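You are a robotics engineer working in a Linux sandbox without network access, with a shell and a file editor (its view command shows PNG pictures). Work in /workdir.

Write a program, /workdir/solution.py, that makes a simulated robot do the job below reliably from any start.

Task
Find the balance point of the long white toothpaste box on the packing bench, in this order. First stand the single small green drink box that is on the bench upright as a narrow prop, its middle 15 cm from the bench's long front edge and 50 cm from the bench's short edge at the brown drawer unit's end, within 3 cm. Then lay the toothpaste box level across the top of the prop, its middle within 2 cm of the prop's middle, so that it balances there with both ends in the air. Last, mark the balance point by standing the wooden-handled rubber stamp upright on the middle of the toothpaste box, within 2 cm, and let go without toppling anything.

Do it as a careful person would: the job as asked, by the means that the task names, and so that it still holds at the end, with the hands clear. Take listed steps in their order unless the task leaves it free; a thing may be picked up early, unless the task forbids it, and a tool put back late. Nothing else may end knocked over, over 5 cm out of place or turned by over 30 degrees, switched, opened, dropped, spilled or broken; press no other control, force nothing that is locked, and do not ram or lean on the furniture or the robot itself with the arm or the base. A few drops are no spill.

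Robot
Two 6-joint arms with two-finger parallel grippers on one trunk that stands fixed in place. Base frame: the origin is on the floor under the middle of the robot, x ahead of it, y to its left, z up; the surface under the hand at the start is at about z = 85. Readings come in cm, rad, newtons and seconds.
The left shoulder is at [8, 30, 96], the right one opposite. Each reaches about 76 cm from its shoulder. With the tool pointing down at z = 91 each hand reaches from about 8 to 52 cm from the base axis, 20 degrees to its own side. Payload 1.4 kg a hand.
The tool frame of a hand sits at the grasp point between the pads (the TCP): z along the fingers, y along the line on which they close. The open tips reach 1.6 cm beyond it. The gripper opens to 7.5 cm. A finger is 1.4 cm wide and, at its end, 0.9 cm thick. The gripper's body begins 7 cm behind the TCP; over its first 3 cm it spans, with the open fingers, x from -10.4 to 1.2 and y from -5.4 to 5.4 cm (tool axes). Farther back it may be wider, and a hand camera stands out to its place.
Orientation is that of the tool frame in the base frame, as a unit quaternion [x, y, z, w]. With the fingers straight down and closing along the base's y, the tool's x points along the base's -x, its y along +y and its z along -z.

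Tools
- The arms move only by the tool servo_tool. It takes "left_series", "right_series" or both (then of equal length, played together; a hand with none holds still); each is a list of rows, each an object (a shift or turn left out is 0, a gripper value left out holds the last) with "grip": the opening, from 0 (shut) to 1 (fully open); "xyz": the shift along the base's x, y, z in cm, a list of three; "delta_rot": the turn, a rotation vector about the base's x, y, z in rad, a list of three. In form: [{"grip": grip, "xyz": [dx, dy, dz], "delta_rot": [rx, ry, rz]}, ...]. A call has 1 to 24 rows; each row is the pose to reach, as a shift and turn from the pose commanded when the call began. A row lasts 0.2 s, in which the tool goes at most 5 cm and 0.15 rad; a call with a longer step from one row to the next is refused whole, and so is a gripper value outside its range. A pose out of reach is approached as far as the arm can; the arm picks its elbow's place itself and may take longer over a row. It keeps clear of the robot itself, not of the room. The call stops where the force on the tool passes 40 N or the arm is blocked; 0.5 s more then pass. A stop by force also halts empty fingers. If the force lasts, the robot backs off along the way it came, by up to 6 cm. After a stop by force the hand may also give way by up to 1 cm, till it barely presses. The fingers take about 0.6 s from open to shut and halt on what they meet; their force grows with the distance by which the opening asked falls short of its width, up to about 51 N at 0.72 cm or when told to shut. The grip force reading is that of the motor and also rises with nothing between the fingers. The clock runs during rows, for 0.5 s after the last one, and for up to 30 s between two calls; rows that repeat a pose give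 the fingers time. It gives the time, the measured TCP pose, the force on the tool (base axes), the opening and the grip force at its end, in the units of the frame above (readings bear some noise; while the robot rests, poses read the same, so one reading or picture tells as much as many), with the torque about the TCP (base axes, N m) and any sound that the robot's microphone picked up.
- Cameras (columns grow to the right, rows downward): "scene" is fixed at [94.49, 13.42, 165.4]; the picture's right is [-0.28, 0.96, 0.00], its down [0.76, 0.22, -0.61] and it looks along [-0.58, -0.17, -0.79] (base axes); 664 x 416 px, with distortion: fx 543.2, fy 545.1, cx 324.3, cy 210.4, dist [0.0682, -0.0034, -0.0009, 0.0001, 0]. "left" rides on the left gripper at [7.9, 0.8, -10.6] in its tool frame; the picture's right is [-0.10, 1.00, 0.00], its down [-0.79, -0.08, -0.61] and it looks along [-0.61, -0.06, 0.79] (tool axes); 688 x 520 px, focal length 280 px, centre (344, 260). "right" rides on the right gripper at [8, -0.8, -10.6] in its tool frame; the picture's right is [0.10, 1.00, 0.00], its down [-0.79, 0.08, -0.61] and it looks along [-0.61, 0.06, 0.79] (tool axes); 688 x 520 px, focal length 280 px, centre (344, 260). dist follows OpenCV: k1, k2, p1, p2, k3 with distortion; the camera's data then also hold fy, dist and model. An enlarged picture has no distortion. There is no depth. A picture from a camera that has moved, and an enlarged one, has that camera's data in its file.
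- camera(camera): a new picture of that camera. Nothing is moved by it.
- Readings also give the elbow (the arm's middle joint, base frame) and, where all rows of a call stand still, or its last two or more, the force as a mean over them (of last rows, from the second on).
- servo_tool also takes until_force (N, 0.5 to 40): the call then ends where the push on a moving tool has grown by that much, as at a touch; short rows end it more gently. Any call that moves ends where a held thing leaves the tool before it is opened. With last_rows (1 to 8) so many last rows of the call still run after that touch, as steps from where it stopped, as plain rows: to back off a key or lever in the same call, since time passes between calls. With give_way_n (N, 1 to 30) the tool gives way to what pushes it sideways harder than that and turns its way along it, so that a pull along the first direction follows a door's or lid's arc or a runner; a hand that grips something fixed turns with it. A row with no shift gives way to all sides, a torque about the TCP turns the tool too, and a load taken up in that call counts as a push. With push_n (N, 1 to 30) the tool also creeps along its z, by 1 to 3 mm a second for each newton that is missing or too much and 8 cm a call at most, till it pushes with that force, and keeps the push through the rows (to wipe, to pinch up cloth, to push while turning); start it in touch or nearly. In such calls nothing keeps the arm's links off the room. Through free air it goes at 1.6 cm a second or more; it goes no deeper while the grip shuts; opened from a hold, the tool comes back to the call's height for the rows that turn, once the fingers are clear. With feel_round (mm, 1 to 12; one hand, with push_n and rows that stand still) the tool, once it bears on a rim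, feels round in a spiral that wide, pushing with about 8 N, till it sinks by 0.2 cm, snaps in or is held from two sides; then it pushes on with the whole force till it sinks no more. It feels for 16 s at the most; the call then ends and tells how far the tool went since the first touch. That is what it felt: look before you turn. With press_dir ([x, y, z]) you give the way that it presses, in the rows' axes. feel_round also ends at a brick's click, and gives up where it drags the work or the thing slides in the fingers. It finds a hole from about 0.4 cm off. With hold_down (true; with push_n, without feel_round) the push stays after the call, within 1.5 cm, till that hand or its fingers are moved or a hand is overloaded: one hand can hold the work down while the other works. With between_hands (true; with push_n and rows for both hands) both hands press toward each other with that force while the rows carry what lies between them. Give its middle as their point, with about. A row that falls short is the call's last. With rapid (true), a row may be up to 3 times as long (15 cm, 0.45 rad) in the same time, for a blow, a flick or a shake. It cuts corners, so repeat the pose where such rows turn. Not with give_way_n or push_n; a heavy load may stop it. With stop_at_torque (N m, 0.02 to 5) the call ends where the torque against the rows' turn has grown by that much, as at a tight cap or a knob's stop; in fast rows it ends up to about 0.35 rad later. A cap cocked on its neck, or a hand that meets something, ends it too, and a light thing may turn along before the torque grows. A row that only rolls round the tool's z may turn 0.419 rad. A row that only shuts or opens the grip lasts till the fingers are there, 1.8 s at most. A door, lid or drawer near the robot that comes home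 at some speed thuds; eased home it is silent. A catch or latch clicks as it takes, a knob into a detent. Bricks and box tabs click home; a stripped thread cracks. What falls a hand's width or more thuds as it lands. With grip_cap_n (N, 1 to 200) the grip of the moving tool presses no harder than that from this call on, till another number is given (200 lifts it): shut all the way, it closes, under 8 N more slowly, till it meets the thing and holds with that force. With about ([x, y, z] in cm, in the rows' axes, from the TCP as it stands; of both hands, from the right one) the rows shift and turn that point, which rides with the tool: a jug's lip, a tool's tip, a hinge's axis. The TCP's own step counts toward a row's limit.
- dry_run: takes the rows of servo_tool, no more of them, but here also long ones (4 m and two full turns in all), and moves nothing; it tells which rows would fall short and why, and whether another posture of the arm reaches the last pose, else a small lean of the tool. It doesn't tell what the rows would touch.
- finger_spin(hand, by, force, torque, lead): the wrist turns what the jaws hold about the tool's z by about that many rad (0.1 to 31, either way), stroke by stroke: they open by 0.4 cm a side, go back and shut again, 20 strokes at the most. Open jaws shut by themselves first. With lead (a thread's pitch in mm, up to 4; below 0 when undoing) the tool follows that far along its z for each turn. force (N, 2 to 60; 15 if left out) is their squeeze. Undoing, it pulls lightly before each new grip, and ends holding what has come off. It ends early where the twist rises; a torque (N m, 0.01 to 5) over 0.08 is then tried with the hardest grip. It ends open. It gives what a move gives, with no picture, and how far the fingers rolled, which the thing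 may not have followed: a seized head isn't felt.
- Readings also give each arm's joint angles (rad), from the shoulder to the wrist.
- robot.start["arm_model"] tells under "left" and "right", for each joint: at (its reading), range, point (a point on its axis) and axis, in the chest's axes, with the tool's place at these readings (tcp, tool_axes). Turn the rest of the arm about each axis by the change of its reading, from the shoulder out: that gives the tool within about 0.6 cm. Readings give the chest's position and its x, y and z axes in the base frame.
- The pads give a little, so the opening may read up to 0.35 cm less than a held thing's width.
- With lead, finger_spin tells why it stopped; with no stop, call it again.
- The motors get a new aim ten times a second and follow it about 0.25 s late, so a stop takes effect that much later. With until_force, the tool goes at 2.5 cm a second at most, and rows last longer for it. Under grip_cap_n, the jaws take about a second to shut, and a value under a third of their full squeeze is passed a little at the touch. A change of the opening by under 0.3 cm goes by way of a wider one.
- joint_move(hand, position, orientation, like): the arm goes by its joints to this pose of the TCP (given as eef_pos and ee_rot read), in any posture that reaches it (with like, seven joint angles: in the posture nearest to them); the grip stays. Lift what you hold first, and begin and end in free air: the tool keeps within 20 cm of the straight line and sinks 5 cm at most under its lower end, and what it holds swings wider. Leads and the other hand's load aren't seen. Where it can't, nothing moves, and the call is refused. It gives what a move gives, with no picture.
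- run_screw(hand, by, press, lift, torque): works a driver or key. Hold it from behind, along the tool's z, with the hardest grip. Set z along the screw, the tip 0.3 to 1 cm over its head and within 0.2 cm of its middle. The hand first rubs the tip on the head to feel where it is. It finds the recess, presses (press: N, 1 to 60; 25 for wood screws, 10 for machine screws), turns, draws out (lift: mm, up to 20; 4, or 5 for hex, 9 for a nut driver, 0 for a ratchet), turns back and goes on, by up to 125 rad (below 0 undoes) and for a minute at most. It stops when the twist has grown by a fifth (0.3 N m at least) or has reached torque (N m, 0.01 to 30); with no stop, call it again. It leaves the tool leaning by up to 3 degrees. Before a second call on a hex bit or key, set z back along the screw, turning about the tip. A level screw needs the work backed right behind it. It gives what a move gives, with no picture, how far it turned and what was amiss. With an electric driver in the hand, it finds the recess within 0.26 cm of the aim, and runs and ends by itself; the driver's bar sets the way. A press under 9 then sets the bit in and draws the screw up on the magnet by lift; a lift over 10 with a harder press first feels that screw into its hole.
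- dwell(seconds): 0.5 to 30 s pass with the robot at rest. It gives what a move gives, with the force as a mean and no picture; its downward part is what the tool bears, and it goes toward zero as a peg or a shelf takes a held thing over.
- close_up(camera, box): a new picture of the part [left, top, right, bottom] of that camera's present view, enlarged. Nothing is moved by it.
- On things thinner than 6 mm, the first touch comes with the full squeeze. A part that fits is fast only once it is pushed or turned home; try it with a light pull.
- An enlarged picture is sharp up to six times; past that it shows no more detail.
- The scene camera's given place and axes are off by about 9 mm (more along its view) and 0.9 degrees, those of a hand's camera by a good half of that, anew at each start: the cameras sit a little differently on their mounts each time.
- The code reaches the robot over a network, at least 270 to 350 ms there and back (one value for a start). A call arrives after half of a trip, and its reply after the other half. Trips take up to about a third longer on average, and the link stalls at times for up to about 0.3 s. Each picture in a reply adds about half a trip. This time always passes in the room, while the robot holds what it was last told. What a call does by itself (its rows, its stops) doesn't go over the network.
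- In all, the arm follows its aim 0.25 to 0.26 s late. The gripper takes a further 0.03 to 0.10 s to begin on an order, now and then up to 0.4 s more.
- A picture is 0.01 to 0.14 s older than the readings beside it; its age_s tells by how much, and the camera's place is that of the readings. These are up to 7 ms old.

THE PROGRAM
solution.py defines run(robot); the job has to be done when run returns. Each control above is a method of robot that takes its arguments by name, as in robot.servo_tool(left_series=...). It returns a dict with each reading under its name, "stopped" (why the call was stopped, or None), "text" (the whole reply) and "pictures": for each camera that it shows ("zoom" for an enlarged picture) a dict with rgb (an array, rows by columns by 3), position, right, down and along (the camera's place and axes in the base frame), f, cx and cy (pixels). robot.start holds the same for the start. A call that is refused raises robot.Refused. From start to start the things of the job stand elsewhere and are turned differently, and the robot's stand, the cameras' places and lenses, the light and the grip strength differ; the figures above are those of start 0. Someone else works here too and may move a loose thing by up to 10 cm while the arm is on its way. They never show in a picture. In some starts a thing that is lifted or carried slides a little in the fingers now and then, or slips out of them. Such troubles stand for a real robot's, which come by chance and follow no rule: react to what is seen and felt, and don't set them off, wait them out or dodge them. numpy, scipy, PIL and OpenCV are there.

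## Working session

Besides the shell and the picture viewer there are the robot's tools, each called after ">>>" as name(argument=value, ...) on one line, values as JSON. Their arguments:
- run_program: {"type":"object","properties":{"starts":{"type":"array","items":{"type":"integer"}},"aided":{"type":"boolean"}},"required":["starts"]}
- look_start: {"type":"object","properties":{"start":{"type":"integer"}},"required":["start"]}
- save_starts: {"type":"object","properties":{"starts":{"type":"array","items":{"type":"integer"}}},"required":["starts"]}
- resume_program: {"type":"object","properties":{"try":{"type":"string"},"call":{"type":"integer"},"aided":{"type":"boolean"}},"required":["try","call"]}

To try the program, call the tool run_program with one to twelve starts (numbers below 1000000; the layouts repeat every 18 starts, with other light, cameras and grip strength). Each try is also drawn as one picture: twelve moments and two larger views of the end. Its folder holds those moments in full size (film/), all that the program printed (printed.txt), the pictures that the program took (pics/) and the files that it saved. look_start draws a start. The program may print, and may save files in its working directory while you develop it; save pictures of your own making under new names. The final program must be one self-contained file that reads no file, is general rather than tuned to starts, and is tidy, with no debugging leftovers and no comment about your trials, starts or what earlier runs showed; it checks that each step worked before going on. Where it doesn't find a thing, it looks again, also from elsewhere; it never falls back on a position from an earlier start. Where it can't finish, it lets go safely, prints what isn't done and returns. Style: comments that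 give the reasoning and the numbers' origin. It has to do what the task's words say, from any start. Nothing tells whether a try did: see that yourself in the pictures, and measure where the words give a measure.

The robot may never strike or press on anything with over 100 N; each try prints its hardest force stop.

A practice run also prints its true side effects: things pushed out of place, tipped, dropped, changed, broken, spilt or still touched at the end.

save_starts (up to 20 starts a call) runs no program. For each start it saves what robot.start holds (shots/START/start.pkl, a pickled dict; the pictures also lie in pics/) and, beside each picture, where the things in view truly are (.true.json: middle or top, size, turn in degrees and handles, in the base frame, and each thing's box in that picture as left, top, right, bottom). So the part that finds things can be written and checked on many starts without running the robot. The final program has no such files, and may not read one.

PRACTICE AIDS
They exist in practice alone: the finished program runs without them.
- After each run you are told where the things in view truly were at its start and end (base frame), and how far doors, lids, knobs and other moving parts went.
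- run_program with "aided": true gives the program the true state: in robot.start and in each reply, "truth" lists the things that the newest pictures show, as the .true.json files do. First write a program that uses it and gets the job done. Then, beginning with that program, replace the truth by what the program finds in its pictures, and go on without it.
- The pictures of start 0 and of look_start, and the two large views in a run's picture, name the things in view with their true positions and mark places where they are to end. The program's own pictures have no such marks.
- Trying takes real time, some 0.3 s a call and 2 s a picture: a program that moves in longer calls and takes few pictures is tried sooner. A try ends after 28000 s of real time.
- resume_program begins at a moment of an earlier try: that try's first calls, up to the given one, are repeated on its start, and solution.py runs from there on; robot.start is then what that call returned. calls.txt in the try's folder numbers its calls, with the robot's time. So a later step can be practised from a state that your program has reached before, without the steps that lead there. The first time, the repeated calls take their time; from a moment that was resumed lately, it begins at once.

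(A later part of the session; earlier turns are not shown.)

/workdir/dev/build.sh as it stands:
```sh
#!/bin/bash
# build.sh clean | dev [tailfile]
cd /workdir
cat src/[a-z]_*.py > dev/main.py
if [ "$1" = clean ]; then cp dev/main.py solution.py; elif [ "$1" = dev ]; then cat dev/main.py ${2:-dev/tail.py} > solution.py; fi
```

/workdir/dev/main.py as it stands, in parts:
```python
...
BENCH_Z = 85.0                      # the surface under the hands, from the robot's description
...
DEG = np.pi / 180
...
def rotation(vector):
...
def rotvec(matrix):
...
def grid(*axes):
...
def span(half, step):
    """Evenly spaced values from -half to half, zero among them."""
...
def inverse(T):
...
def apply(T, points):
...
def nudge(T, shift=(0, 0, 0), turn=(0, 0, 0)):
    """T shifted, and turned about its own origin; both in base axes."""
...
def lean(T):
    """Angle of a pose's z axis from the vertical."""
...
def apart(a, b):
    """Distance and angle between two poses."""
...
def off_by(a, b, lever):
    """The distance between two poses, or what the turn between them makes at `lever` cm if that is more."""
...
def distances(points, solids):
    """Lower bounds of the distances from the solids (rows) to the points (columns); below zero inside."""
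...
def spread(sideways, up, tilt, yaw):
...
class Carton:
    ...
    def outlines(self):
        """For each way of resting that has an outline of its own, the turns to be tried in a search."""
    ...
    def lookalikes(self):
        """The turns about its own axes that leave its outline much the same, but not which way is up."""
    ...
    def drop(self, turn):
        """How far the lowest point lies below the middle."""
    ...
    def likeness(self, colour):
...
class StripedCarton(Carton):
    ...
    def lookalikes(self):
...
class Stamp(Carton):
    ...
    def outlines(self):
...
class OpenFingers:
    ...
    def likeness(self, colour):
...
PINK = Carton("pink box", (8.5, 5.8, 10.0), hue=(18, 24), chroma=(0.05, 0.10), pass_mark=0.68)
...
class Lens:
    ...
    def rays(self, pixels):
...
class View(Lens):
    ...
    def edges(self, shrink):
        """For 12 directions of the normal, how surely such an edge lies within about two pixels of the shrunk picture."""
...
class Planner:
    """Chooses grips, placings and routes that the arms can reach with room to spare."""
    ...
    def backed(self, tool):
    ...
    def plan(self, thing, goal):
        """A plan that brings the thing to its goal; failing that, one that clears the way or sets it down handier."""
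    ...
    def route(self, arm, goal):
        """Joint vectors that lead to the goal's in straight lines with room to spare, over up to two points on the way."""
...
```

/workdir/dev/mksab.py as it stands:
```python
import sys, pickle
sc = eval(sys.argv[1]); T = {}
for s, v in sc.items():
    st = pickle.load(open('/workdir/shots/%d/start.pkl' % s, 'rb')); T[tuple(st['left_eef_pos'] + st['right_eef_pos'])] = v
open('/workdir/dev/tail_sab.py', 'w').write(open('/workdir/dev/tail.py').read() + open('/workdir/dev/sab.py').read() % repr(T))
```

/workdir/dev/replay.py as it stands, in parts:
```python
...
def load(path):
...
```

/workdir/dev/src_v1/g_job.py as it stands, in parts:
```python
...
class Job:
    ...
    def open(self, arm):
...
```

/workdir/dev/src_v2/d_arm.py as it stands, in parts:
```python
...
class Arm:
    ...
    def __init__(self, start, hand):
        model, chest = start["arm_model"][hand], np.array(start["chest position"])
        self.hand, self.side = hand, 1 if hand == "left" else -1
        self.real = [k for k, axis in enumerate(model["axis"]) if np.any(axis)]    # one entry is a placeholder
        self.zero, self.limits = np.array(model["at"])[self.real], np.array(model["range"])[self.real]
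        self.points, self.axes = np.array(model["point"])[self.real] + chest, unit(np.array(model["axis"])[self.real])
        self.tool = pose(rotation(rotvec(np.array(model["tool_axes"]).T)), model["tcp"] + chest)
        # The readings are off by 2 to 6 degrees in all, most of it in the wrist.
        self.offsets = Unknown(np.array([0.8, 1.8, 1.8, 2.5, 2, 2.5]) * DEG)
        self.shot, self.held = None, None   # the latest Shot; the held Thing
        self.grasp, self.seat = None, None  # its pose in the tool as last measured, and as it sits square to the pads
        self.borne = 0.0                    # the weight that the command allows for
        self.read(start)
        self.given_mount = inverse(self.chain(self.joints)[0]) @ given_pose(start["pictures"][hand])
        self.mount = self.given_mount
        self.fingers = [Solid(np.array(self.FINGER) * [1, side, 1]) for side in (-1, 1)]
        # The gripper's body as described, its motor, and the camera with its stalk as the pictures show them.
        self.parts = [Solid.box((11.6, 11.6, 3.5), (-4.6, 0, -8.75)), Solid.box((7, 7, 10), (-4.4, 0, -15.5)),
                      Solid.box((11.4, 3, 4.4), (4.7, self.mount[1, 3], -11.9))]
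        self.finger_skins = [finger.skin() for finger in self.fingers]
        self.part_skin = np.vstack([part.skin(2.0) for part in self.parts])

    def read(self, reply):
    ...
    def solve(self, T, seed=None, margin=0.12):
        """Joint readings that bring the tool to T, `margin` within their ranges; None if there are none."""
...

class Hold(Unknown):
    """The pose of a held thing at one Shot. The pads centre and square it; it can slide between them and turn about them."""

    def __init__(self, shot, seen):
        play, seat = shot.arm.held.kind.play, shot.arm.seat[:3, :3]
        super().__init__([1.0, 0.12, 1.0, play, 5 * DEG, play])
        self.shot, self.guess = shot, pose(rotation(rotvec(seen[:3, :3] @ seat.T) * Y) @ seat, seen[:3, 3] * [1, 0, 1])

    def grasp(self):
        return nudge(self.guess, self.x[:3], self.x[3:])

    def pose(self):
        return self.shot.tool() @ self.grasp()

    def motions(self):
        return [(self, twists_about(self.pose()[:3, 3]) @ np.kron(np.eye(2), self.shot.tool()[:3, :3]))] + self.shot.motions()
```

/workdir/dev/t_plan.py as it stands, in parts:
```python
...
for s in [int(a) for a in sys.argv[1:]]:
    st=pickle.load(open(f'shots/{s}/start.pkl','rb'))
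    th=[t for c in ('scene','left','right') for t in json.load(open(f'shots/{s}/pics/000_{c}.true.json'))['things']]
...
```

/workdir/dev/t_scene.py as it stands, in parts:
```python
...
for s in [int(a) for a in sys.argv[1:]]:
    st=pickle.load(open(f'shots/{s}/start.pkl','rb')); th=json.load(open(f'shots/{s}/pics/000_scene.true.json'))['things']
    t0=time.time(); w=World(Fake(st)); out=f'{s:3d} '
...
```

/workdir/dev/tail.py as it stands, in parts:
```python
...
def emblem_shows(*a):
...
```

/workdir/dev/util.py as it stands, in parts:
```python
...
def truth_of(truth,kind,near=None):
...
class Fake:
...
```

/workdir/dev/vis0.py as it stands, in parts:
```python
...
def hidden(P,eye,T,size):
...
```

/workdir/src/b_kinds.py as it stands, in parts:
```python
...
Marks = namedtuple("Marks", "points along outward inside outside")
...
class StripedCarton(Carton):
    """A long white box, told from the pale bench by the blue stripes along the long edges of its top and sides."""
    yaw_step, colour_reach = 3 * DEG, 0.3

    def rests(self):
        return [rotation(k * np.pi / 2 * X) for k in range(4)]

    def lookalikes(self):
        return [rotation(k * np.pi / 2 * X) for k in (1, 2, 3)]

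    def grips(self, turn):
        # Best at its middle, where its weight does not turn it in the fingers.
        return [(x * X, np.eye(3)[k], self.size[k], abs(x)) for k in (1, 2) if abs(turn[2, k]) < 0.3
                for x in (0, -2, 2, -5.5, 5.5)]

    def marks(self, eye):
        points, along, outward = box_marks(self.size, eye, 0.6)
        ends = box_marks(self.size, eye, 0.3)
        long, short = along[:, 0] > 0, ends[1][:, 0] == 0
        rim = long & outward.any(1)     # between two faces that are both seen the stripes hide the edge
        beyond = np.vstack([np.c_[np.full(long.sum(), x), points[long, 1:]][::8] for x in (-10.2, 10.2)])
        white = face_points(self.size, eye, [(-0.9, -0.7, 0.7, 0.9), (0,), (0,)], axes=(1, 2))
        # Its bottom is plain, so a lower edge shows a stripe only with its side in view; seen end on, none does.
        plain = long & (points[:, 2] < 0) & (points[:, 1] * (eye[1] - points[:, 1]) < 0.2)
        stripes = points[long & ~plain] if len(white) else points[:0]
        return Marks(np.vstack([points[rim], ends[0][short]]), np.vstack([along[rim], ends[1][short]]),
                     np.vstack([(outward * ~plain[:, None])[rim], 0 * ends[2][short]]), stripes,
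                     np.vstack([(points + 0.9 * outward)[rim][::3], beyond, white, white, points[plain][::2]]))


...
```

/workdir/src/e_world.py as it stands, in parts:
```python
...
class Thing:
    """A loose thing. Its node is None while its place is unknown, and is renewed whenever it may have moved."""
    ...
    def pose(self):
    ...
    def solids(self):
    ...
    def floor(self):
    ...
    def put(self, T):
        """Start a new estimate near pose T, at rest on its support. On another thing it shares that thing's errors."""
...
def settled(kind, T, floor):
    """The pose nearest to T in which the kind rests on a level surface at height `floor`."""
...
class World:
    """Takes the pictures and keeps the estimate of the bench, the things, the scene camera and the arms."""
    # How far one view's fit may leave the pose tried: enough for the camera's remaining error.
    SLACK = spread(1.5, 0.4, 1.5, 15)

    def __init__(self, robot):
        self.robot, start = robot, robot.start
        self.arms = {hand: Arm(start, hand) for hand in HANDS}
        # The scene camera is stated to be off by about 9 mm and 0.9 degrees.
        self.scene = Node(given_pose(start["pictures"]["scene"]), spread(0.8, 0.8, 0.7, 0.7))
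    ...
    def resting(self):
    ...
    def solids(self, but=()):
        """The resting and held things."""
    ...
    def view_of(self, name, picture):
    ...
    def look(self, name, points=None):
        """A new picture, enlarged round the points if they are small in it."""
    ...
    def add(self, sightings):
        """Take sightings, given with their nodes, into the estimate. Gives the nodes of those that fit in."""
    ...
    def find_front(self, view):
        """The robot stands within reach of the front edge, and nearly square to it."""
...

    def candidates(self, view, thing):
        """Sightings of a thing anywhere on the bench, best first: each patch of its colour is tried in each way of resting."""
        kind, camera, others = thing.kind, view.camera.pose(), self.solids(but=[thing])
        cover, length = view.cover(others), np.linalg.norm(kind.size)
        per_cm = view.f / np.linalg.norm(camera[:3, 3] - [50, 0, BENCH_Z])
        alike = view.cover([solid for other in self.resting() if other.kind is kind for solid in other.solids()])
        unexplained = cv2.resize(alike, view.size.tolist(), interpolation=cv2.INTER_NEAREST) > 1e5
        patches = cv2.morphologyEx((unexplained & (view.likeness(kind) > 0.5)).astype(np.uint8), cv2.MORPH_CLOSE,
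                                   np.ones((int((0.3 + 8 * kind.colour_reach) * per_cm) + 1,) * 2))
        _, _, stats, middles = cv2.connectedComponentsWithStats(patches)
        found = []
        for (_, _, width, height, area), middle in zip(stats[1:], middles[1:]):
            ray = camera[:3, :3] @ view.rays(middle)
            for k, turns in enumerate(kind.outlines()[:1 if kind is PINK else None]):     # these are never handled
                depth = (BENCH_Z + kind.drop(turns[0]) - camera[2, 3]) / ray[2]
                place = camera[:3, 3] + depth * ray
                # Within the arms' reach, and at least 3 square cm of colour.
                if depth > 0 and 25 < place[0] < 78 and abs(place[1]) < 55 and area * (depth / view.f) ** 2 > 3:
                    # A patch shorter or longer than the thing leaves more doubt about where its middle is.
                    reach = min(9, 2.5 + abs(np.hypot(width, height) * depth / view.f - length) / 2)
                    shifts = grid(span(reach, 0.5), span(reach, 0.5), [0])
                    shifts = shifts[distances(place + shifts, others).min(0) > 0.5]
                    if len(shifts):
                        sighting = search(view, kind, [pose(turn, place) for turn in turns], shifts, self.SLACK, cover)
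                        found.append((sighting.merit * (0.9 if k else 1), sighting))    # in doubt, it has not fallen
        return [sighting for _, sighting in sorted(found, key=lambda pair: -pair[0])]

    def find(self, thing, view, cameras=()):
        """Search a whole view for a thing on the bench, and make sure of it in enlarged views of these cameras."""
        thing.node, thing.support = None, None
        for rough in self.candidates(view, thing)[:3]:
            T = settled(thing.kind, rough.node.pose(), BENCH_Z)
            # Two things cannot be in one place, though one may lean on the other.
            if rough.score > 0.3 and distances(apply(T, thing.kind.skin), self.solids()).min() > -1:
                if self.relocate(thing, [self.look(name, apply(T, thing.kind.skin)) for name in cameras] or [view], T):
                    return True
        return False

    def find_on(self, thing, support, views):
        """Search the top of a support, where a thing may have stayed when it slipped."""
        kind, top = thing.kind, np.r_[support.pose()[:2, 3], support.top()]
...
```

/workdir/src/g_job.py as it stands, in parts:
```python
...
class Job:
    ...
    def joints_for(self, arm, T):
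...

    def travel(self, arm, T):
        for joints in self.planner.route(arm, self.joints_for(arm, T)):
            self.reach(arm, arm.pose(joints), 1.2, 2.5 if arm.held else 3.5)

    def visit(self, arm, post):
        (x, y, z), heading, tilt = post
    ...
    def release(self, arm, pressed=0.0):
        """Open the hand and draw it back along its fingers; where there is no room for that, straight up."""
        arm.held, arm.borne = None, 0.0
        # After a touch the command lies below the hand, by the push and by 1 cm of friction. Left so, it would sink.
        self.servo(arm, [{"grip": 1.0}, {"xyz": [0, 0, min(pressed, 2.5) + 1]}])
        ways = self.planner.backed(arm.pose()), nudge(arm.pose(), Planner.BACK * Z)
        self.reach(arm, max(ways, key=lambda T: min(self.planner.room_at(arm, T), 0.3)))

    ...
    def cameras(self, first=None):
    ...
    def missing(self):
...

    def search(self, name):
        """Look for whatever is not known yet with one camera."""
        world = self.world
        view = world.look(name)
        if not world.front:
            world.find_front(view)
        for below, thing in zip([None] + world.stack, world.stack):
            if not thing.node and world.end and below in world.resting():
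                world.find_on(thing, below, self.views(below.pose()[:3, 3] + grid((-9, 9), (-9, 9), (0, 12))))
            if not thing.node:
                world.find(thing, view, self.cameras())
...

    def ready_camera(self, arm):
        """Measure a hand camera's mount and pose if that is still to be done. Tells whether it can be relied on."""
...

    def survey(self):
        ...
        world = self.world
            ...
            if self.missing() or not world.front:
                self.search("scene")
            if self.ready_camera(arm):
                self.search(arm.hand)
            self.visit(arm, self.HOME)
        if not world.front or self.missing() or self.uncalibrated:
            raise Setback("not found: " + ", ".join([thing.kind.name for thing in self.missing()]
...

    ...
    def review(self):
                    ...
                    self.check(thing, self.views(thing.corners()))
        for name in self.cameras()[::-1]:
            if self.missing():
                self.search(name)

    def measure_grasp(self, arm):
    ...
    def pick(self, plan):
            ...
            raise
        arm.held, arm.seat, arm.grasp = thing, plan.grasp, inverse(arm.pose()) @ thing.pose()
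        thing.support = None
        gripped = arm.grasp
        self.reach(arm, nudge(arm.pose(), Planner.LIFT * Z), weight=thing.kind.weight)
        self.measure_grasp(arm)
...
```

View /workdir/view/ov.png

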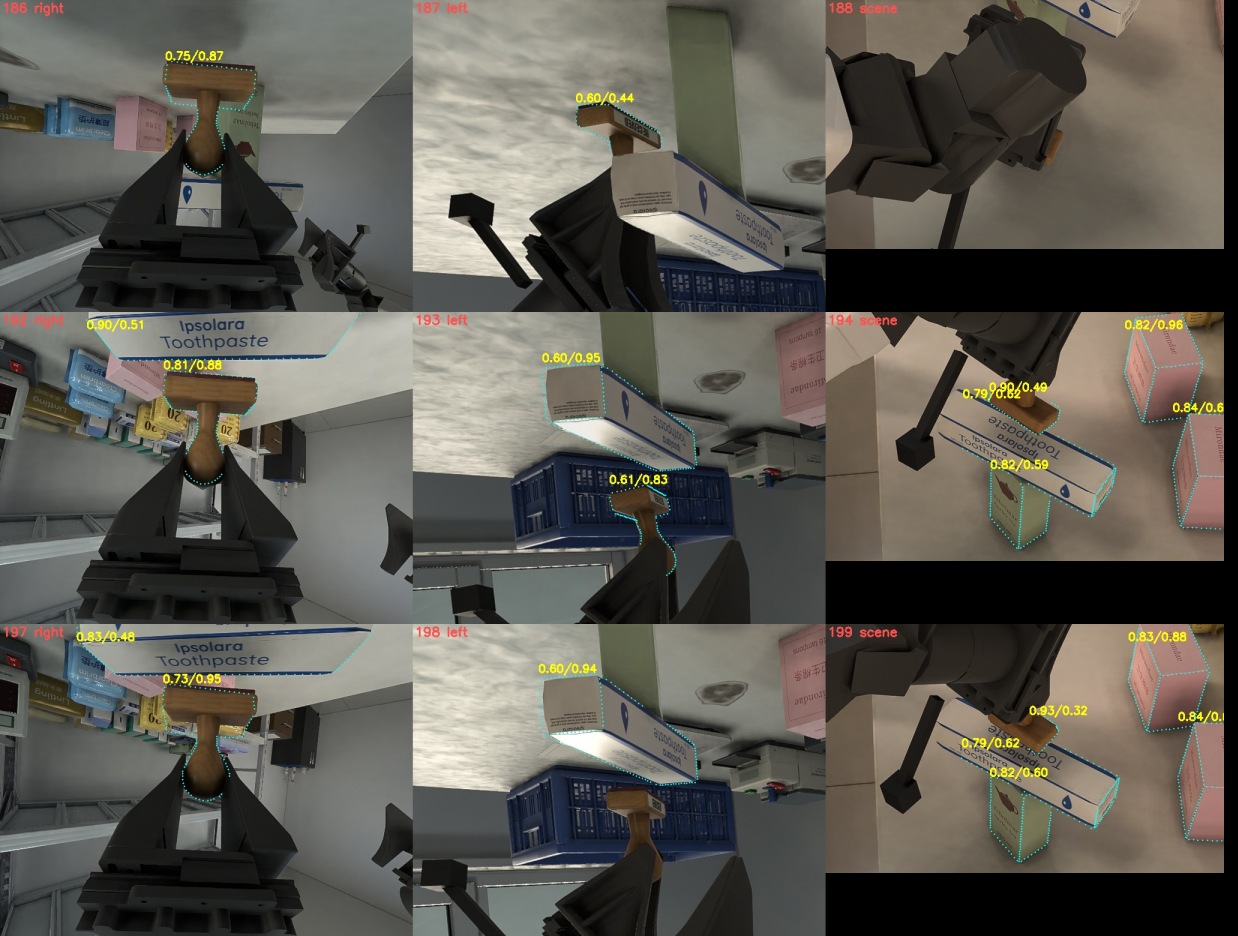

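```bash
cd /workdir; cat > dev/edit.py <<'E'
def sub(p, *pairs):
    s=open('/workdir/'+p).read()
    for a,b in pairs:
        assert s.count(a)==1, (p, a, s.count(a))
        s=s.replace(a,b)
    open('/workdir/'+p,'w').write(s)
def between(p, a, b, new):
    s=open('/workdir/'+p).read(); i=s.index(a); j=s.index(b,i) if b else len(s)
    open('/workdir/'+p,'w').write(s[:i]+new+s[j:])
E
python - <<'E'
import sys; sys.path.insert(0,'dev')
from edit import *
between('src/e_world.py','    def candidates(self, view, thing):',None,'''    def candidates(self, view, thing):
        """Sightings of a thing anywhere on the bench, with their merits: each patch of its colour is tried."""
        kind, camera, others = thing.kind, view.camera.pose(), self.solids(but=[thing])
        cover, length = view.cover(others), np.linalg.norm(kind.size)
        per_cm = view.f / np.linalg.norm(camera[:3, 3] - [50, 0, BENCH_Z])
        alike = view.cover([solid for other in self.resting() if other.kind is kind for solid in other.solids()])
        unexplained = cv2.resize(alike, view.size.tolist(), interpolation=cv2.INTER_NEAREST) > 1e5
        patches = cv2.morphologyEx((unexplained & (view.likeness(kind) > 0.5)).astype(np.uint8), cv2.MORPH_CLOSE,
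                                   np.ones((int((0.3 + 8 * kind.colour_reach) * per_cm) + 1,) * 2))
        _, _, stats, middles = cv2.connectedComponentsWithStats(patches)
        for (_, _, width, height, area), middle in zip(stats[1:], middles[1:]):
            ray = camera[:3, :3] @ view.rays(middle)
            for k, turns in enumerate(kind.outlines()[:1 if kind is PINK else None]):     # these are never handled
                depth = (BENCH_Z + kind.drop(turns[0]) - camera[2, 3]) / ray[2]
                place = camera[:3, 3] + depth * ray
                # Within the arms' reach, and at least 3 square cm of colour.
                if depth > 0 and 25 < place[0] < 78 and abs(place[1]) < 55 and area * (depth / view.f) ** 2 > 3:
                    # A patch shorter or longer than the thing leaves more doubt about where its middle is.
                    reach = min(9, 2.5 + abs(np.hypot(width, height) * depth / view.f - length) / 2)
                    shifts = grid(span(reach, 0.5), span(reach, 0.5), [0])
                    shifts = shifts[distances(place + shifts, others).min(0) > 0.5]
                    if len(shifts):
                        sighting = search(view, kind, [pose(turn, place) for turn in turns], shifts, self.SLACK, cover)
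                        yield sighting.merit * (0.8 if k else 1), sighting      # in doubt, it has not fallen
                        if sighting.merit > 0.8:
                            break

    def find(self, thing, views, cameras=(), doubt=0.0):
        """Search whole views for a thing on the bench, and make sure of it in enlarged views of these cameras."""
        thing.node, thing.support = None, None
        ranked = sorted((pair for view in views for pair in self.candidates(view, thing)), key=lambda pair: -pair[0])
        for _, rough in ranked[:4]:
            T = settled(thing.kind, rough.node.pose(), BENCH_Z)
            points = apply(T, thing.kind.skin)
            # Two things cannot be in one place, though one may lean on the other.
            if (rough.score > 0.3 and distances(points, self.solids()).min() > -1
                    and self.relocate(thing, [self.look(name, points) for name in cameras] or views, T, doubt=doubt)):
                return True
        return False

    def find_on(self, thing, support, views):
        """Search the top of a support, where a thing may have stayed when it slipped."""
        kind, top = thing.kind, np.r_[support.pose()[:2, 3], support.top()]
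        poses = [pose(turn, top + kind.drop(turn) * Z) for turns in kind.outlines() for turn in turns]
        T, found = self.agreed(kind, views, [view.cover(self.solids()) for view in views], poses,
                               grid(span(3, 0.5), span(3, 0.5), [0]), self.SLACK)
        thing.support = support
        return len(found) > 1 and self.relocate(thing, views, settled(kind, T, top[2]))

    def find_goods(self, view):
        """The pink boxes stand next to the things of the job: they are to be kept clear of, and are good landmarks."""
        while len(self.goods) < 4 and self.find(thing := Thing(PINK), [view]):
            self.goods.append(thing)

    def agreed(self, kind, views, covers, poses, shifts, slack, expected=None, doubt=0.0):
        """The pose that the views together bear out best, and their sightings of it.

        Each view's own best is tried, unless the expected pose is plainly right. The views' votes must outweigh `doubt`.
        """
        near = grid(*[span(0.8, 0.4)] * 3)      # the cameras may disagree by this much

        def borne_out(guess):
            found = [search(view, kind, [guess], near, slack, cover) for view, cover in zip(views, covers)]
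            # A view that plainly shows nothing there outvotes one doubtful match, but not a clear one.
            vote = sum(max(-0.15, s.share * (s.score - kind.pass_mark)) for s in found)
            found = [s for s in found if vote > doubt and s.good and apart(s.node.pose(), guess)[0] < 1.8]
            # Half hidden, a thing may fit a turned outline nearly as well: a turn needs a better fit than a shift does.
            odds = 1 if guess is expected or expected is None else min(1.3, 1.05 + apart(guess, expected)[1])
            return sum(s.merit for s in found) / odds, found

        options = [(0.0, []) if expected is None else borne_out(expected)]
        if options[0][0] < 0.7 * len(views):
            bests = [search(view, kind, poses, shifts, slack, cover) for view, cover in zip(views, covers)]
            options += [borne_out(s.node.pose()) for s in bests if s.good]
        _, found = max(options, key=lambda option: option[0])
        return max(found, key=lambda s: s.merit).node.pose() if found else None, found

    def relocate(self, thing, views, T, reach=1.6, doubt=0.0):
        """Measure a resting thing anew within `reach` of pose T. Tells whether it is there."""
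        kind, covers = thing.kind, [view.cover(self.solids(but=[thing])) for view in views]

        def near(T):
            poses = [nudge(T, turn=k * kind.yaw_step * Z) for k in span(2 * reach, 1)]
            return self.agreed(kind, views, covers, poses, grid(span(reach, 0.4), span(reach, 0.4), [0]), self.SLACK, T, doubt)

        T, found = near(T)
        if found and kind.emblem:
            # An emblem makes 0.17 or more, depending on the camera; grain and shadows make less than 0.08.
            options = [T @ pose(turn) for turn in kind.lookalikes()]
            shows = [emblem_shows(kind, option, views, covers) for option in options]
            if max(shows) > max(0, emblem_shows(kind, T, views, covers)) + 0.13:
                T, found = near(settled(kind, options[np.argmax(shows)], thing.floor()))
        if found:
            before = thing.node
            thing.put(T)
            if self.add([(s, thing.node) for s in found]):
                return True
            thing.node = before
        return False

    def relocate_held(self, arm, views):
        """Measure how the held thing sits in the fingers. Tells whether it is seen there."""
        thing, shot = arm.held, self.camera(arm.hand)
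        tool, covers = shot.tool(), [view.cover(self.solids(but=[thing])) for view in views]
        poses = [tool @ pose(rotation(angle * Y)) @ arm.grasp for angle in span(45, 3) * DEG]
        shifts = grid(span(3.6, 0.4), [0], span(3.6, 0.4)) @ tool[:3, :3].T
        T, found = self.agreed(thing.kind, views, covers, poses, shifts, spread(0.6, 0.6, 4, 5), tool @ arm.grasp)
        # The hand's own camera sees it too foreshortened to place it alone.
        if all(s.lens.camera is shot for s in found):
            return False
        if off_by(T, tool @ arm.seat, 7) > 1.5:     # more than one view's fit may stray: it has slid
            arm.seat = squared(inverse(tool) @ T, arm.seat)
        hold = Hold(shot)
        if not self.add([(s, hold) for s in found]):
            return False
        thing.node, arm.grasp = hold, hold.grasp()
        return True
''')
between('src/d_arm.py','class Hold(Unknown):','    def grasp(self):','''def squared(seen, square):
    """The pads centre a thing and hold it square; it can only slide between them and turn about the line they close on."""
    turn = rotvec(seen[:3, :3] @ square[:3, :3].T)
    return pose(rotation(turn * Y) @ square[:3, :3], seen[:3, 3] * [1, 0, 1])


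class Hold(Unknown):
    """The pose of a held thing at one Shot: about where it was seated when it was taken, or was last seen to slide to."""

    def __init__(self, shot):
        play = shot.arm.held.kind.play
        super().__init__([0.8, 0.12, 0.8, play, 3 * DEG, play])
        self.shot, self.guess = shot, shot.arm.seat

''')
sub('src/d_arm.py',("# its pose in the tool as last measured, and as it sits square to the pads","# its pose in the tool as last measured, and as expected (see Hold)"))
sub('src/g_job.py',
('''        arm.held, arm.seat, arm.grasp = thing, plan.grasp, inverse(arm.pose()) @ thing.pose()
        thing.support = None
        gripped = arm.grasp
''','''        arm.held, thing.support = thing, None
        arm.grasp = arm.seat = gripped = squared(inverse(arm.pose()) @ thing.pose(), plan.grasp)
'''),
('''    def travel(self, arm, T):
        for joints in self.planner.route(arm, self.joints_for(arm, T)):
''','''    def travel(self, arm, T):
        # On a planned route the arm may change to the posture that the plans reckon with: the one nearest to its first.
        goal = arm.solve(T)
        for joints in self.planner.route(arm, self.joints_for(arm, T) if goal is None else goal):
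'''),
('''        ways = self.planner.backed(arm.pose()), nudge(arm.pose(), Planner.BACK * Z)
''','''        ways = self.planner.backed(arm.pose()), nudge(arm.pose(), Planner.BACK * Z), arm.pose()
'''),
('''where there is no room for that, straight up."""''','''failing room for that, straight up; failing that, stay."""'''),
('''        for name in self.cameras()[::-1]:
            if self.missing():
                self.search(name)
''','''        self.search(self.cameras())
'''))
between('src/g_job.py','    def search(self, name):','    def ready_camera','''    def search(self, names, doubt=0.12):
        """Look for the things whose places are unknown. `doubt` turns down what is only seen half hidden."""
        world = self.world
        views = self.missing() and [world.look(name) for name in names]
        for below, thing in zip([None] + world.stack, world.stack):
            if not thing.node and world.end and below in world.resting():
                world.find_on(thing, below, self.views(below.pose()[:3, 3] + grid((-9, 9), (-9, 9), (0, 12))))
            if not thing.node:
                world.find(thing, views, self.cameras(), doubt)

    def take_stock(self, name):
        """Look for the bench's front edge and for all the things with one camera."""
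        world = self.world
        if not world.front:
            world.find_front(world.look(name))
        self.search([name])
        world.find_goods(world.look(name))

''')
sub('src/g_job.py',
('''                self.search("scene")
            if self.ready_camera(arm):
                self.search(arm.hand)
            self.visit(arm, self.HOME)
''','''                self.take_stock("scene")
            if self.ready_camera(arm):
                self.take_stock(arm.hand)
            self.visit(arm, self.HOME)
        self.search(self.cameras(), doubt=0.0)
'''))
E
cat > dev/t_find.py <<'E'
from util import *
bad=0
for s in [int(a) for a in sys.argv[1:]]:
    st=pickle.load(open(f'shots/{s}/start.pkl','rb'))
    th=json.load(open(f'shots/{s}/pics/000_scene.true.json'))['things']
    w=World(Fake(st)); v=w.view_of('scene',st['pictures']['scene']); out=[]; t0=time.time()
    for t in w.stack:
        ok=w.find(t,[v],doubt=0.12); tt=truth_of(th,t.kind)
        out.append('%s %s'%(t.kind.name[:5], 'none' if not ok else 'e%.1f l%.0f'%(np.linalg.norm(t.pose()[:3,3]-tt['centre']) if tt else -1,lean(t.pose())/DEG)))
    w.find_goods(v)
    print(s,*out,len(w.goods),'%.1fs'%(time.time()-t0),sep=' | ',flush=True)
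E
dev/build.sh dev; export OMP_NUM_THREADS=1 OPENBLAS_NUM_THREADS=1; python dev/t_find.py $(seq 0 17) > /tmp/a & python dev/t_find.py $(seq 100 117) > /tmp/b; wait; paste /tmp/a /tmp/b
```

```text
0 | drink none | tooth e2.6 l180 | stamp e2.1 l0 | 2 | 17.7s	100 | drink e2.9 l0 | tooth none | stamp e3.8 l0 | 2 | 15.5s
1 | drink e1.3 l0 | tooth none | stamp none | 2 | 8.7s	101 | drink e2.0 l0 | tooth e2.3 l90 | stamp e2.2 l0 | 2 | 10.5s
2 | drink e0.8 l0 | tooth none | stamp e1.0 l0 | 2 | 10.4s	102 | drink e2.0 l0 | tooth none | stamp e2.2 l0 | 2 | 9.9s
3 | drink e1.6 l0 | tooth none | stamp e1.7 l0 | 1 | 9.4s	103 | drink e1.2 l0 | tooth none | stamp e0.5 l0 | 1 | 14.0s
4 | drink e1.7 l0 | tooth e1.2 l180 | stamp e2.4 l0 | 1 | 9.7s	104 | drink e2.4 l0 | tooth none | stamp e2.4 l0 | 2 | 18.7s
5 | drink e0.8 l0 | tooth e0.8 l90 | stamp e0.7 l0 | 2 | 10.1s	105 | drink e1.5 l0 | tooth none | stamp e1.3 l0 | 2 | 7.0s
6 | drink e1.1 l0 | tooth none | stamp e1.5 l0 | 2 | 9.6s	106 | drink e1.7 l0 | tooth none | stamp e1.9 l0 | 2 | 13.2s
7 | drink e2.5 l0 | tooth e1.6 l180 | stamp e3.0 l0 | 2 | 15.8s	107 | drink e1.3 l0 | tooth none | stamp none | 2 | 16.9s
8 | drink e2.1 l0 | tooth e2.6 l180 | stamp e1.6 l0 | 2 | 11.8s	108 | drink e1.8 l0 | tooth e1.9 l180 | stamp e1.4 l0 | 2 | 7.3s
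9 | drink e1.9 l0 | tooth none | stamp e2.2 l0 | 2 | 16.2s	109 | drink e0.2 l0 | tooth none | stamp e0.9 l0 | 1 | 17.2s
10 | drink e1.9 l0 | tooth e2.0 l180 | stamp e1.7 l0 | 2 | 7.9s	110 | drink e2.4 l0 | tooth e2.3 l180 | stamp e3.0 l0 | 2 | 13.4s
11 | drink e0.9 l0 | tooth none | stamp e0.7 l0 | 2 | 10.8s	111 | drink e2.2 l0 | tooth e1.9 l90 | stamp e1.8 l0 | 2 | 19.1s
12 | drink e0.4 l0 | tooth none | stamp e0.8 l0 | 0 | 14.5s	112 | drink e2.0 l0 | tooth none | stamp none | 2 | 12.6s
13 | drink e1.7 l0 | tooth none | stamp e2.4 l0 | 2 | 24.2s	113 | drink e1.7 l0 | tooth none | stamp e2.8 l0 | 1 | 20.6s
14 | drink e2.1 l0 | tooth none | stamp e2.0 l0 | 1 | 14.0s	114 | drink e1.0 l0 | tooth none | stamp e1.1 l0 | 1 | 28.7s
15 | drink e2.6 l0 | tooth none | stamp e2.9 l0 | 1 | 15.1s	115 | drink e2.5 l0 | tooth none | stamp e3.0 l0 | 2 | 14.2s
16 | drink e0.8 l0 | tooth e1.2 l180 | stamp e1.3 l0 | 2 | 9.9s	116 | drink e0.9 l0 | tooth none | stamp none | 2 | 14.1s
17 | drink e0.2 l0 | tooth none | stamp none | 2 | 11.6s	117 | drink e1.6 l0 | tooth none | stamp e2.6 l0 | 1 | 14.6s
```

```bash
cd /workdir; cat > /tmp/d.py <<'E'
import sys; sys.path.insert(0,'/workdir/dev')
from util import *
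ims=[]
for s in (0,4,5,2):
    st=pickle.load(open(f'shots/{s}/start.pkl','rb'))
    w=World(Fake(st)); v=w.view_of('scene',st['pictures']['scene'])
    c=list(w.candidates(v,w.paste))
    for m,si in c:
        if m>0.4: print(s,'%.2f'%m,'score %.2f e%.2f c%.2f share %.2f'%(si.score,si.edge,si.colour,si.share),si.node.pose()[:3,3],'%.0f'%(lean(si.node.pose())/DEG))
E
OMP_NUM_THREADS=1 python /tmp/d.py
```

```text
0 0.66 score 0.66 e0.60 c0.73 share 1.00 [52.97 13.83 86.9 ] 0
0 0.50 score 0.63 e0.57 c0.70 share 1.00 [53.62 13.71 87.13] 90
0 0.63 score 0.78 e0.67 c0.91 share 1.00 [52.95 13.76 86.84] 179
4 0.56 score 0.56 e0.62 c0.51 share 1.00 [55.05 10.44 86.91] 0
4 0.57 score 0.72 e0.72 c0.72 share 1.00 [55.04 10.44 86.9 ] 180
4 0.49 score 0.62 e0.61 c0.62 share 1.00 [55.23 10.64 87.13] 90
5 0.49 score 0.49 e0.56 c0.43 share 1.00 [51.27 19.78 86.83] 0
5 0.41 score 0.52 e0.58 c0.46 share 1.00 [51.34 19.57 87.05] 90
5 0.53 score 0.66 e0.66 c0.66 share 1.00 [51.32 19.58 87.04] 90
```

```bash
cd /workdir; python - <<'E'
import sys; sys.path.insert(0,'dev')
from edit import *
sub('src/b_kinds.py',
('''        # Its bottom is plain, so a lower edge shows a stripe only with its side in view; seen end on, none does.
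        plain = long & (points[:, 2] < 0) & (points[:, 1] * (eye[1] - points[:, 1]) < 0.2)
        stripes = points[long & ~plain] if len(white) else points[:0]
''','''        # A side has both stripes, the top one of its two, the bottom none. Seen end on, none shows.
        side_on = np.sign(points[:, 1]) * (eye[1] - points[:, 1]) / np.linalg.norm(eye)
        plain, sure = long & (points[:, 2] < 0) & (side_on < 0), long & (side_on > 0.2)
        stripes = points[sure if sure.any() else long & ~plain & bool(len(white))]
'''),
('''told from the pale bench by the blue stripes along the long edges of its top and sides."""''','''told from the pale bench by the blue stripes along its long edges."""'''))
E
sed -i 's/doubt=0.12/doubt=0.0/; s/l%.0f.%(np/l%.0f s%.2f'"'"'%(np/; s/lean(t.pose())\/DEG)))/lean(t.pose())\/DEG,w.sightings[-1].score)))/' dev/t_find.py
dev/build.sh dev; export OMP_NUM_THREADS=1 OPENBLAS_NUM_THREADS=1; python dev/t_find.py $(seq 0 17) > /tmp/a & python dev/t_find.py $(seq 100 117) > /tmp/b; wait; paste /tmp/a /tmp/b | sed 's/drink //g; s/tooth //g; s/stamp //g'
```

```text
0 | none | e2.3 l0 s0.65 | e2.0 l0 s0.89 | 2 | 17.4s	100 | e2.9 l0 s0.81 | e1.8 l0 s0.62 | e3.4 l0 s0.80 | 2 | 18.2s
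1 | e1.3 l0 s0.70 | e1.7 l90 s0.58 | e1.8 l111 s0.65 | 2 | 14.7s	101 | e2.0 l0 s0.82 | e2.3 l90 s0.68 | e2.2 l0 s0.80 | 2 | 15.0s
2 | e0.8 l0 s0.85 | none | e1.0 l0 s0.84 | 2 | 17.0s	102 | e2.0 l0 s0.82 | e1.4 l0 s0.72 | e2.2 l0 s0.90 | 2 | 13.1s
3 | e1.6 l0 s0.88 | e1.4 l90 s0.56 | e1.4 l0 s0.81 | 1 | 17.0s	103 | e1.2 l0 s0.81 | e1.2 l180 s0.73 | e0.5 l0 s0.92 | 1 | 22.2s
4 | e1.7 l0 s0.84 | e1.3 l180 s0.72 | e2.4 l0 s0.94 | 1 | 16.1s	104 | e2.4 l0 s0.81 | none | e2.4 l0 s0.82 | 2 | 26.3s
5 | e0.8 l0 s0.84 | e0.8 l90 s0.68 | e0.7 l0 s0.86 | 2 | 15.0s	105 | e1.5 l0 s0.85 | e1.6 l90 s0.56 | e1.3 l0 s0.87 | 2 | 11.6s
6 | e1.1 l0 s0.83 | e1.9 l180 s0.58 | e1.5 l0 s0.78 | 2 | 15.8s	106 | e1.7 l0 s0.75 | e2.1 l180 s0.74 | e2.0 l0 s0.89 | 2 | 20.8s
7 | e2.5 l0 s0.88 | e2.4 l0 s0.67 | e3.0 l0 s0.82 | 2 | 21.7s	107 | e1.3 l0 s0.82 | e1.5 l90 s0.63 | none | 2 | 14.0s
8 | e2.1 l0 s0.84 | e2.6 l180 s0.73 | e1.6 l0 s0.81 | 2 | 12.7s	108 | e1.8 l0 s0.83 | e1.9 l0 s0.75 | e1.4 l0 s0.92 | 2 | 8.7s
9 | e1.9 l0 s0.80 | none | e2.2 l0 s0.82 | 2 | 14.5s	109 | e0.2 l0 s0.63 | e0.5 l90 s0.67 | e0.8 l0 s0.90 | 1 | 16.1s
10 | e1.9 l0 s0.82 | e2.0 l0 s0.70 | e1.7 l0 s0.94 | 2 | 6.8s	110 | e2.4 l0 s0.84 | e2.3 l0 s0.59 | e3.0 l0 s0.94 | 2 | 10.4s
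11 | e0.9 l0 s0.80 | e0.9 l90 s0.63 | e0.8 l0 s0.80 | 2 | 6.7s	111 | e2.2 l0 s0.83 | e2.0 l90 s0.67 | e1.9 l0 s0.92 | 2 | 12.7s
12 | e0.4 l0 s0.76 | e0.6 l0 s0.59 | e1.1 l0 s0.80 | 0 | 8.3s	112 | e2.0 l0 s0.81 | none | none | 2 | 8.5s
13 | e1.7 l0 s0.84 | e5.0 l180 s0.62 | e2.4 l0 s0.89 | 2 | 14.7s	113 | e1.7 l0 s0.83 | e1.8 l90 s0.72 | e2.7 l0 s0.92 | 1 | 14.3s
14 | e2.1 l0 s0.79 | e1.8 l90 s0.60 | e1.5 l0 s0.84 | 1 | 7.9s	114 | e1.0 l0 s0.81 | none | e1.1 l0 s0.84 | 1 | 26.2s
15 | e2.6 l0 s0.88 | e6.0 l180 s0.61 | e2.9 l0 s0.92 | 1 | 10.4s	115 | e2.5 l0 s0.87 | e1.3 l90 s0.59 | e3.2 l0 s0.80 | 2 | 18.4s
16 | e0.8 l0 s0.88 | e1.0 l0 s0.73 | e1.0 l0 s0.80 | 2 | 9.0s	116 | e0.9 l0 s0.72 | e0.7 l90 s0.60 | none | 2 | 14.9s
17 | e0.2 l0 s0.81 | e0.4 l90 s0.60 | none | 2 | 12.3s	117 | e1.6 l0 s0.85 | e1.8 l90 s0.65 | e2.5 l0 s0.90 | 1 | 14.2s
```

```bash
cd /workdir; python - <<'E'
import sys; sys.path.insert(0,'dev')
from edit import *
between('src/b_kinds.py','        # A side has both stripes','        return Marks(np.vstack([points[rim], ends','''        # Its bottom is plain, so a lower edge shows a stripe only with its side in view. Seen end on, none does.
        plain = long & (points[:, 2] < 0) & (points[:, 1] * (eye[1] - points[:, 1]) < 0)
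        stripes = points[long & ~plain] if len(white) else points[:0]
''')
between('src/e_world.py','        def near(T):','        if found:\n            before','''        def near(T, doubt):
            poses = [nudge(T, turn=k * kind.yaw_step * Z) for k in span(2 * reach, 1)]
            return self.agreed(kind, views, covers, poses, grid(span(reach, 0.4), span(reach, 0.4), [0]), self.SLACK, T, doubt)

        T, found = near(T, doubt)
        if found and kind.emblem:
            # An emblem makes 0.17 or more, depending on the camera; grain and shadows make less than 0.08.
            # Where none shows, a known thing is taken to lie as it did, and a newly found one as it should.
            options = [T] + [T @ pose(turn) for turn in kind.lookalikes()]
            best = np.argmax([emblem_shows(kind, option, views, covers)
                              + 0.13 * (option is T if thing.node else option[2, 2] > 0.7) for option in options])
            if best:
                T, found = near(settled(kind, options[best], thing.floor()), 0.0)
''')
E
python dev/mksab.py "{100:[('stamp',0.4,14,0)],103:[('tooth',0.6,14,30)],104:[('stamp',1,0,0)],105:[('tooth',1,0,0)]}"; dev/build.sh dev dev/tail_sab.py;  export OMP_NUM_THREADS=1 OPENBLAS_NUM_THREADS=1; python dev/t_find.py $(seq 0 8) > /tmp/a & python dev/t_find.py $(seq 9 17) > /tmp/b; wait; paste /tmp/a /tmp/b | sed 's/drink //g; s/tooth //g; s/stamp //g'
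```

```text
0 | none | e2.3 l0 s0.65 | e2.0 l0 s0.89 | 2 | 22.1s	9 | e1.9 l0 s0.80 | none | e2.2 l0 s0.82 | 2 | 24.9s
1 | e1.3 l0 s0.70 | none | none | 2 | 15.1s	10 | e1.9 l0 s0.82 | e2.0 l0 s0.62 | e1.7 l0 s0.94 | 2 | 11.3s
2 | e0.8 l0 s0.85 | none | e1.0 l0 s0.84 | 2 | 18.7s	11 | e0.9 l0 s0.80 | none | e0.7 l0 s0.79 | 2 | 15.7s
3 | e1.6 l0 s0.88 | e1.4 l0 s0.55 | e1.5 l0 s0.81 | 1 | 19.5s	12 | e0.4 l0 s0.76 | none | e0.8 l0 s0.81 | 0 | 19.2s
4 | e1.7 l0 s0.84 | e1.3 l0 s0.56 | e2.4 l0 s0.94 | 1 | 17.9s	13 | e1.7 l0 s0.84 | none | e2.4 l0 s0.89 | 2 | 28.5s
5 | e0.8 l0 s0.84 | none | e0.8 l0 s0.86 | 2 | 22.9s	14 | e2.1 l0 s0.79 | none | e2.0 l0 s0.83 | 1 | 21.1s
6 | e1.1 l0 s0.83 | none | e1.5 l0 s0.77 | 2 | 21.1s	15 | e2.6 l0 s0.88 | none | e2.9 l0 s0.92 | 1 | 22.2s
7 | e2.5 l0 s0.88 | e2.4 l0 s0.67 | e3.0 l0 s0.82 | 2 | 24.7s	16 | e0.8 l0 s0.88 | e1.2 l0 s0.65 | e1.3 l0 s0.81 | 2 | 12.3s
8 | e2.1 l0 s0.84 | e2.5 l0 s0.56 | e1.5 l0 s0.81 | 2 | 20.7s	17 | e0.2 l0 s0.81 | none | none | 2 | 20.8s
```

>>> run_program(starts=[100,103,104,105], aided=true)

```text
start 100: the program ran to its end; ended at 424 s after 228 calls; force stops 0; side effects: none; picture: runs/015_start100/film.png
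truly, at the start (base frame, cm): barley tea drink box middle [52.7, 3.2, 91.2], turned -6.0 degrees; packing bench top [67.5, -16.0, 85.0], turned -90.0 degrees; toothpaste box middle [46.3, 24.9, 86.9], turned 45.0 degrees; rubber stamp middle [41.8, -10.0, 88.9], turned 116.0 degrees; scale power switch middle [58.9, -26.2, 87.2], turned to -9.0 degrees (shut -9.0, open 9.0); bench scale tare button middle [58.9, -37.5, 86.9], slid to -0.0 (shut 0.0, open 0.2); pink tampon box middle [65.5, 26.0, 90.0], turned -87.0 degrees; bench scale middle [67.5, -32.0, 85.9], turned -90.0 degrees; goods-in card middle [65.5, -50.5, 85.0], turned -87.0 degrees; pink tampon box middle [67.0, 10.0, 90.0], turned -99.0 degrees; yellow pad pack middle [74.0, 42.0, 90.4], turned -76.0 degrees; yellow pad pack middle [79.0, 24.0, 90.4], turned -95.0 degrees
truly, at the end (base frame, cm): barley tea drink box middle [45.0, 8.7, 91.2]; packing bench top [67.5, -16.0, 85.0], turned -90.0 degrees; toothpaste box middle [44.8, 8.8, 99.3], turned -31.0 degrees; rubber stamp middle [44.6, 8.6, 105.1], turned 139.0 degrees; bench scale tare button middle [58.9, -37.5, 86.9], slid to -0.0 (shut 0.0, open 0.2); scale power switch middle [58.9, -26.2, 87.2], turned to -9.0 degrees (shut -9.0, open 9.0); pink tampon box middle [65.5, 26.0, 90.0], turned -87.0 degrees; bench scale middle [67.5, -32.0, 85.9], turned -90.0 degrees; goods-in card middle [65.5, -50.5, 85.0], turned -87.0 degrees; yellow pad pack middle [74.0, 42.0, 90.4], turned -76.0 degrees
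truly, parts that move: scale power switch turns from -9 (shut) to 9 (open) degrees: -9 at the start, -9 to -9 on the way, -9 at the end; bench scale tare button slides from 0 (shut) to 2 (open) mm: -0 at the start, -0 to -0 on the way, -0 at the end; reader power switch turns from -9 (shut) to 9 (open) degrees: -9 at the start, -9 to -9 on the way, -9 at the end; reader clear key slides from 0 (shut) to 3 (open) mm: -0 at the start, -0 to -0 on the way, -0 at the end
Setback: the stamp slipped out of the fingers
Done: prop, toothpaste box and stamp stand.
calls 228 cpu 180

start 103: the program ran to its end; ended at 753 s after 376 calls; force stops 0; side effects: none; picture: runs/015_start103/film.png
truly, at the start (base frame, cm): barley tea drink box middle [55.9, 2.1, 91.2], turned -156.0 degrees; packing bench top [67.5, -16.0, 85.0], turned -90.0 degrees; toothpaste box middle [50.7, 26.8, 86.9], turned -154.0 degrees; rubber stamp middle [35.1, -1.5, 88.9], turned -48.0 degrees; scale power switch middle [58.9, -26.2, 87.2], turned to -9.0 degrees (shut -9.0, open 9.0); bench scale tare button middle [58.9, -37.5, 86.9], slid to -0.0 (shut 0.0, open 0.2); bench scale middle [67.5, -32.0, 85.9], turned -90.0 degrees; goods-in card middle [65.5, -50.5, 85.0], turned -87.0 degrees; pink tampon box middle [65.5, 26.0, 90.0], turned -87.0 degrees; pink tampon box middle [67.0, 10.0, 90.0], turned -99.0 degrees
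truly, at the end (base frame, cm): barley tea drink box middle [44.9, 9.2, 91.2]; packing bench top [67.5, -16.0, 85.0], turned -90.0 degrees; toothpaste box middle [45.1, 9.3, 99.3], turned 160.0 degrees; rubber stamp middle [45.0, 9.3, 105.1], turned -47.0 degrees; bench scale tare button middle [58.9, -37.5, 86.9], slid to -0.0 (shut 0.0, open 0.2); scale power switch middle [58.9, -26.2, 87.2], turned to -9.0 degrees (shut -9.0, open 9.0); pink tampon box middle [65.5, 26.0, 90.0], turned -87.0 degrees; bench scale middle [67.5, -32.0, 85.9], turned -90.0 degrees; goods-in card middle [65.5, -50.5, 85.0], turned -87.0 degrees; yellow pad pack middle [74.0, 42.0, 90.4], turned -76.0 degrees
truly, parts that move: scale power switch turns from -9 (shut) to 9 (open) degrees: -9 at the start, -9 to -9 on the way, -9 at the end; bench scale tare button slides from 0 (shut) to 2 (open) mm: -0 at the start, -0 to -0 on the way, -0 at the end; reader power switch turns from -9 (shut) to 9 (open) degrees: -9 at the start, -9 to -9 on the way, -9 at the end; reader clear key slides from 0 (shut) to 3 (open) mm: -0 at the start, -0 to -0 on the way, -0 at the end; printer power switch turns from -9 (shut) to 9 (open) degrees: -9 at the start, -9 to -9 on the way, -9 at the end
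Setback: the drink box slid in the fingers
Setback: the toothpaste box is not where it was
Setback: the toothpaste box slipped out of the fingers
Setback: the toothpaste box slipped out of the fingers
Setback: no clear way for the left arm
Done: prop, toothpaste box and stamp stand.
calls 376 cpu 346

start 104: the program ran to its end; ended at 1274 s after 469 calls; force stops 0; side effects: none; picture: runs/015_start104/film.png
truly, at the start (base frame, cm): barley tea drink box middle [54.4, 4.3, 91.2], turned 97.0 degrees; packing bench top [67.5, -16.0, 85.0], turned -90.0 degrees; toothpaste box middle [47.5, 26.4, 86.9], turned -71.0 degrees; rubber stamp middle [41.2, -2.2, 88.9], turned -151.0 degrees; scale power switch middle [58.9, -26.2, 87.2], turned to -9.0 degrees (shut -9.0, open 9.0); bench scale tare button middle [58.9, -37.5, 86.9], slid to -0.0 (shut 0.0, open 0.2); bench scale middle [67.5, -32.0, 85.9], turned -90.0 degrees; goods-in card middle [65.5, -50.5, 85.0], turned -87.0 degrees; pink tampon box middle [65.5, 26.0, 90.0], turned -87.0 degrees; pink tampon box middle [67.0, 10.0, 90.0], turned -99.0 degrees
truly, at the end (base frame, cm): barley tea drink box middle [45.2, 8.6, 91.2]; packing bench top [67.5, -16.0, 85.0], turned -90.0 degrees; toothpaste box middle [55.7, 25.5, 86.9], turned -72.0 degrees; rubber stamp middle [41.2, -2.2, 88.9], turned -151.0 degrees; bench scale tare button middle [58.9, -37.5, 86.9], slid to -0.0 (shut 0.0, open 0.2); scale power switch middle [58.9, -26.2, 87.2], turned to -9.0 degrees (shut -9.0, open 9.0); pink tampon box middle [65.5, 26.0, 90.0], turned -87.0 degrees; bench scale middle [67.5, -32.0, 85.9], turned -90.0 degrees; yellow pad pack middle [74.0, 42.0, 90.4], turned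 -76.0 degrees; goods-in card middle [65.5, -50.5, 85.0], turned -87.0 degrees; pink tampon box middle [67.0, 10.0, 90.0], turned -99.0 degrees
truly, parts that move: scale power switch turns from -9 (shut) to 9 (open) degrees: -9 at the start, -9 to -9 on the way, -9 at the end; bench scale tare button slides from 0 (shut) to 2 (open) mm: -0 at the start, -0 to -0 on the way, -0 at the end; reader power switch turns from -9 (shut) to 9 (open) degrees: -9 at the start, -9 to -9 on the way, -9 at the end; reader clear key slides from 0 (shut) to 3 (open) mm: -0 at the start, -0 to -0 on the way, -0 at the end
Setback: the toothpaste box is not where it was
Setback: the toothpaste box is not where it was
Setback: the toothpaste box is not where it was
Setback: the toothpaste box is not where it was
Setback: the toothpaste box is not where it was
Setback: the toothpaste box is not where it was
Setback: the toothpaste box is not where it was
Setback: the toothpaste box is not where it was
Setback: the toothpaste box is not where it was
Setback: the toothpaste box is not where it was
Setback: the toothpaste box is not where it was
Setback: the toothpaste box is not where it was
Setback: the toothpaste box is not where it was
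Not done: the placing of the toothpaste box, the stamp
calls 469 cpu 1173

start 105: the program ran to its end; ended at 399 s after 190 calls; force stops 0; side effects: none; picture: runs/015_start105/film.png
truly, at the start (base frame, cm): barley tea drink box middle [52.5, -4.4, 91.2], turned -137.0 degrees; toothpaste box middle [47.5, 12.1, 86.9], turned -140.0 degrees; rubber stamp middle [41.5, -9.5, 88.9], turned -69.0 degrees; pink tampon box middle [65.5, 16.0, 90.0], turned -87.0 degrees; bench scale middle [67.5, -42.0, 85.9], turned -90.0 degrees; yellow pad pack middle [74.0, 32.0, 90.4], turned -76.0 degrees; goods-in card middle [65.5, -60.5, 85.0], turned -87.0 degrees; pink tampon box middle [67.0, 0.0, 90.0], turned -99.0 degrees; yellow pad pack middle [79.0, 14.0, 90.4], turned -95.0 degrees
truly, at the end (base frame, cm): barley tea drink box middle [45.1, -0.8, 91.2]; packing bench top [67.5, -26.0, 85.0], turned -90.0 degrees; toothpaste box middle [45.4, -0.6, 99.3], turned 133.0 degrees; rubber stamp middle [45.3, -0.6, 105.1], turned -53.0 degrees; scale power switch middle [58.9, -36.2, 87.2], turned to -9.0 degrees (shut -9.0, open 9.0); bench scale middle [67.5, -42.0, 85.9], turned -90.0 degrees; pink tampon box middle [65.5, 16.0, 90.0], turned -87.0 degrees; yellow pad pack middle [74.0, 32.0, 90.4], turned -76.0 degrees
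truly, parts that move: scale power switch turns from -9 (shut) to 9 (open) degrees: -9 at the start, -9 to -9 on the way, -9 at the end; bench scale tare button slides from 0 (shut) to 2 (open) mm: -0 at the start, -0 to -0 on the way, -0 at the end; reader power switch turns from -9 (shut) to 9 (open) degrees: -9 at the start, -9 to -9 on the way, -9 at the end
Setback: the toothpaste box is not where it was
Setback: the toothpaste box slipped out of the fingers
Done: prop, toothpaste box and stamp stand.
calls 190 cpu 221
```

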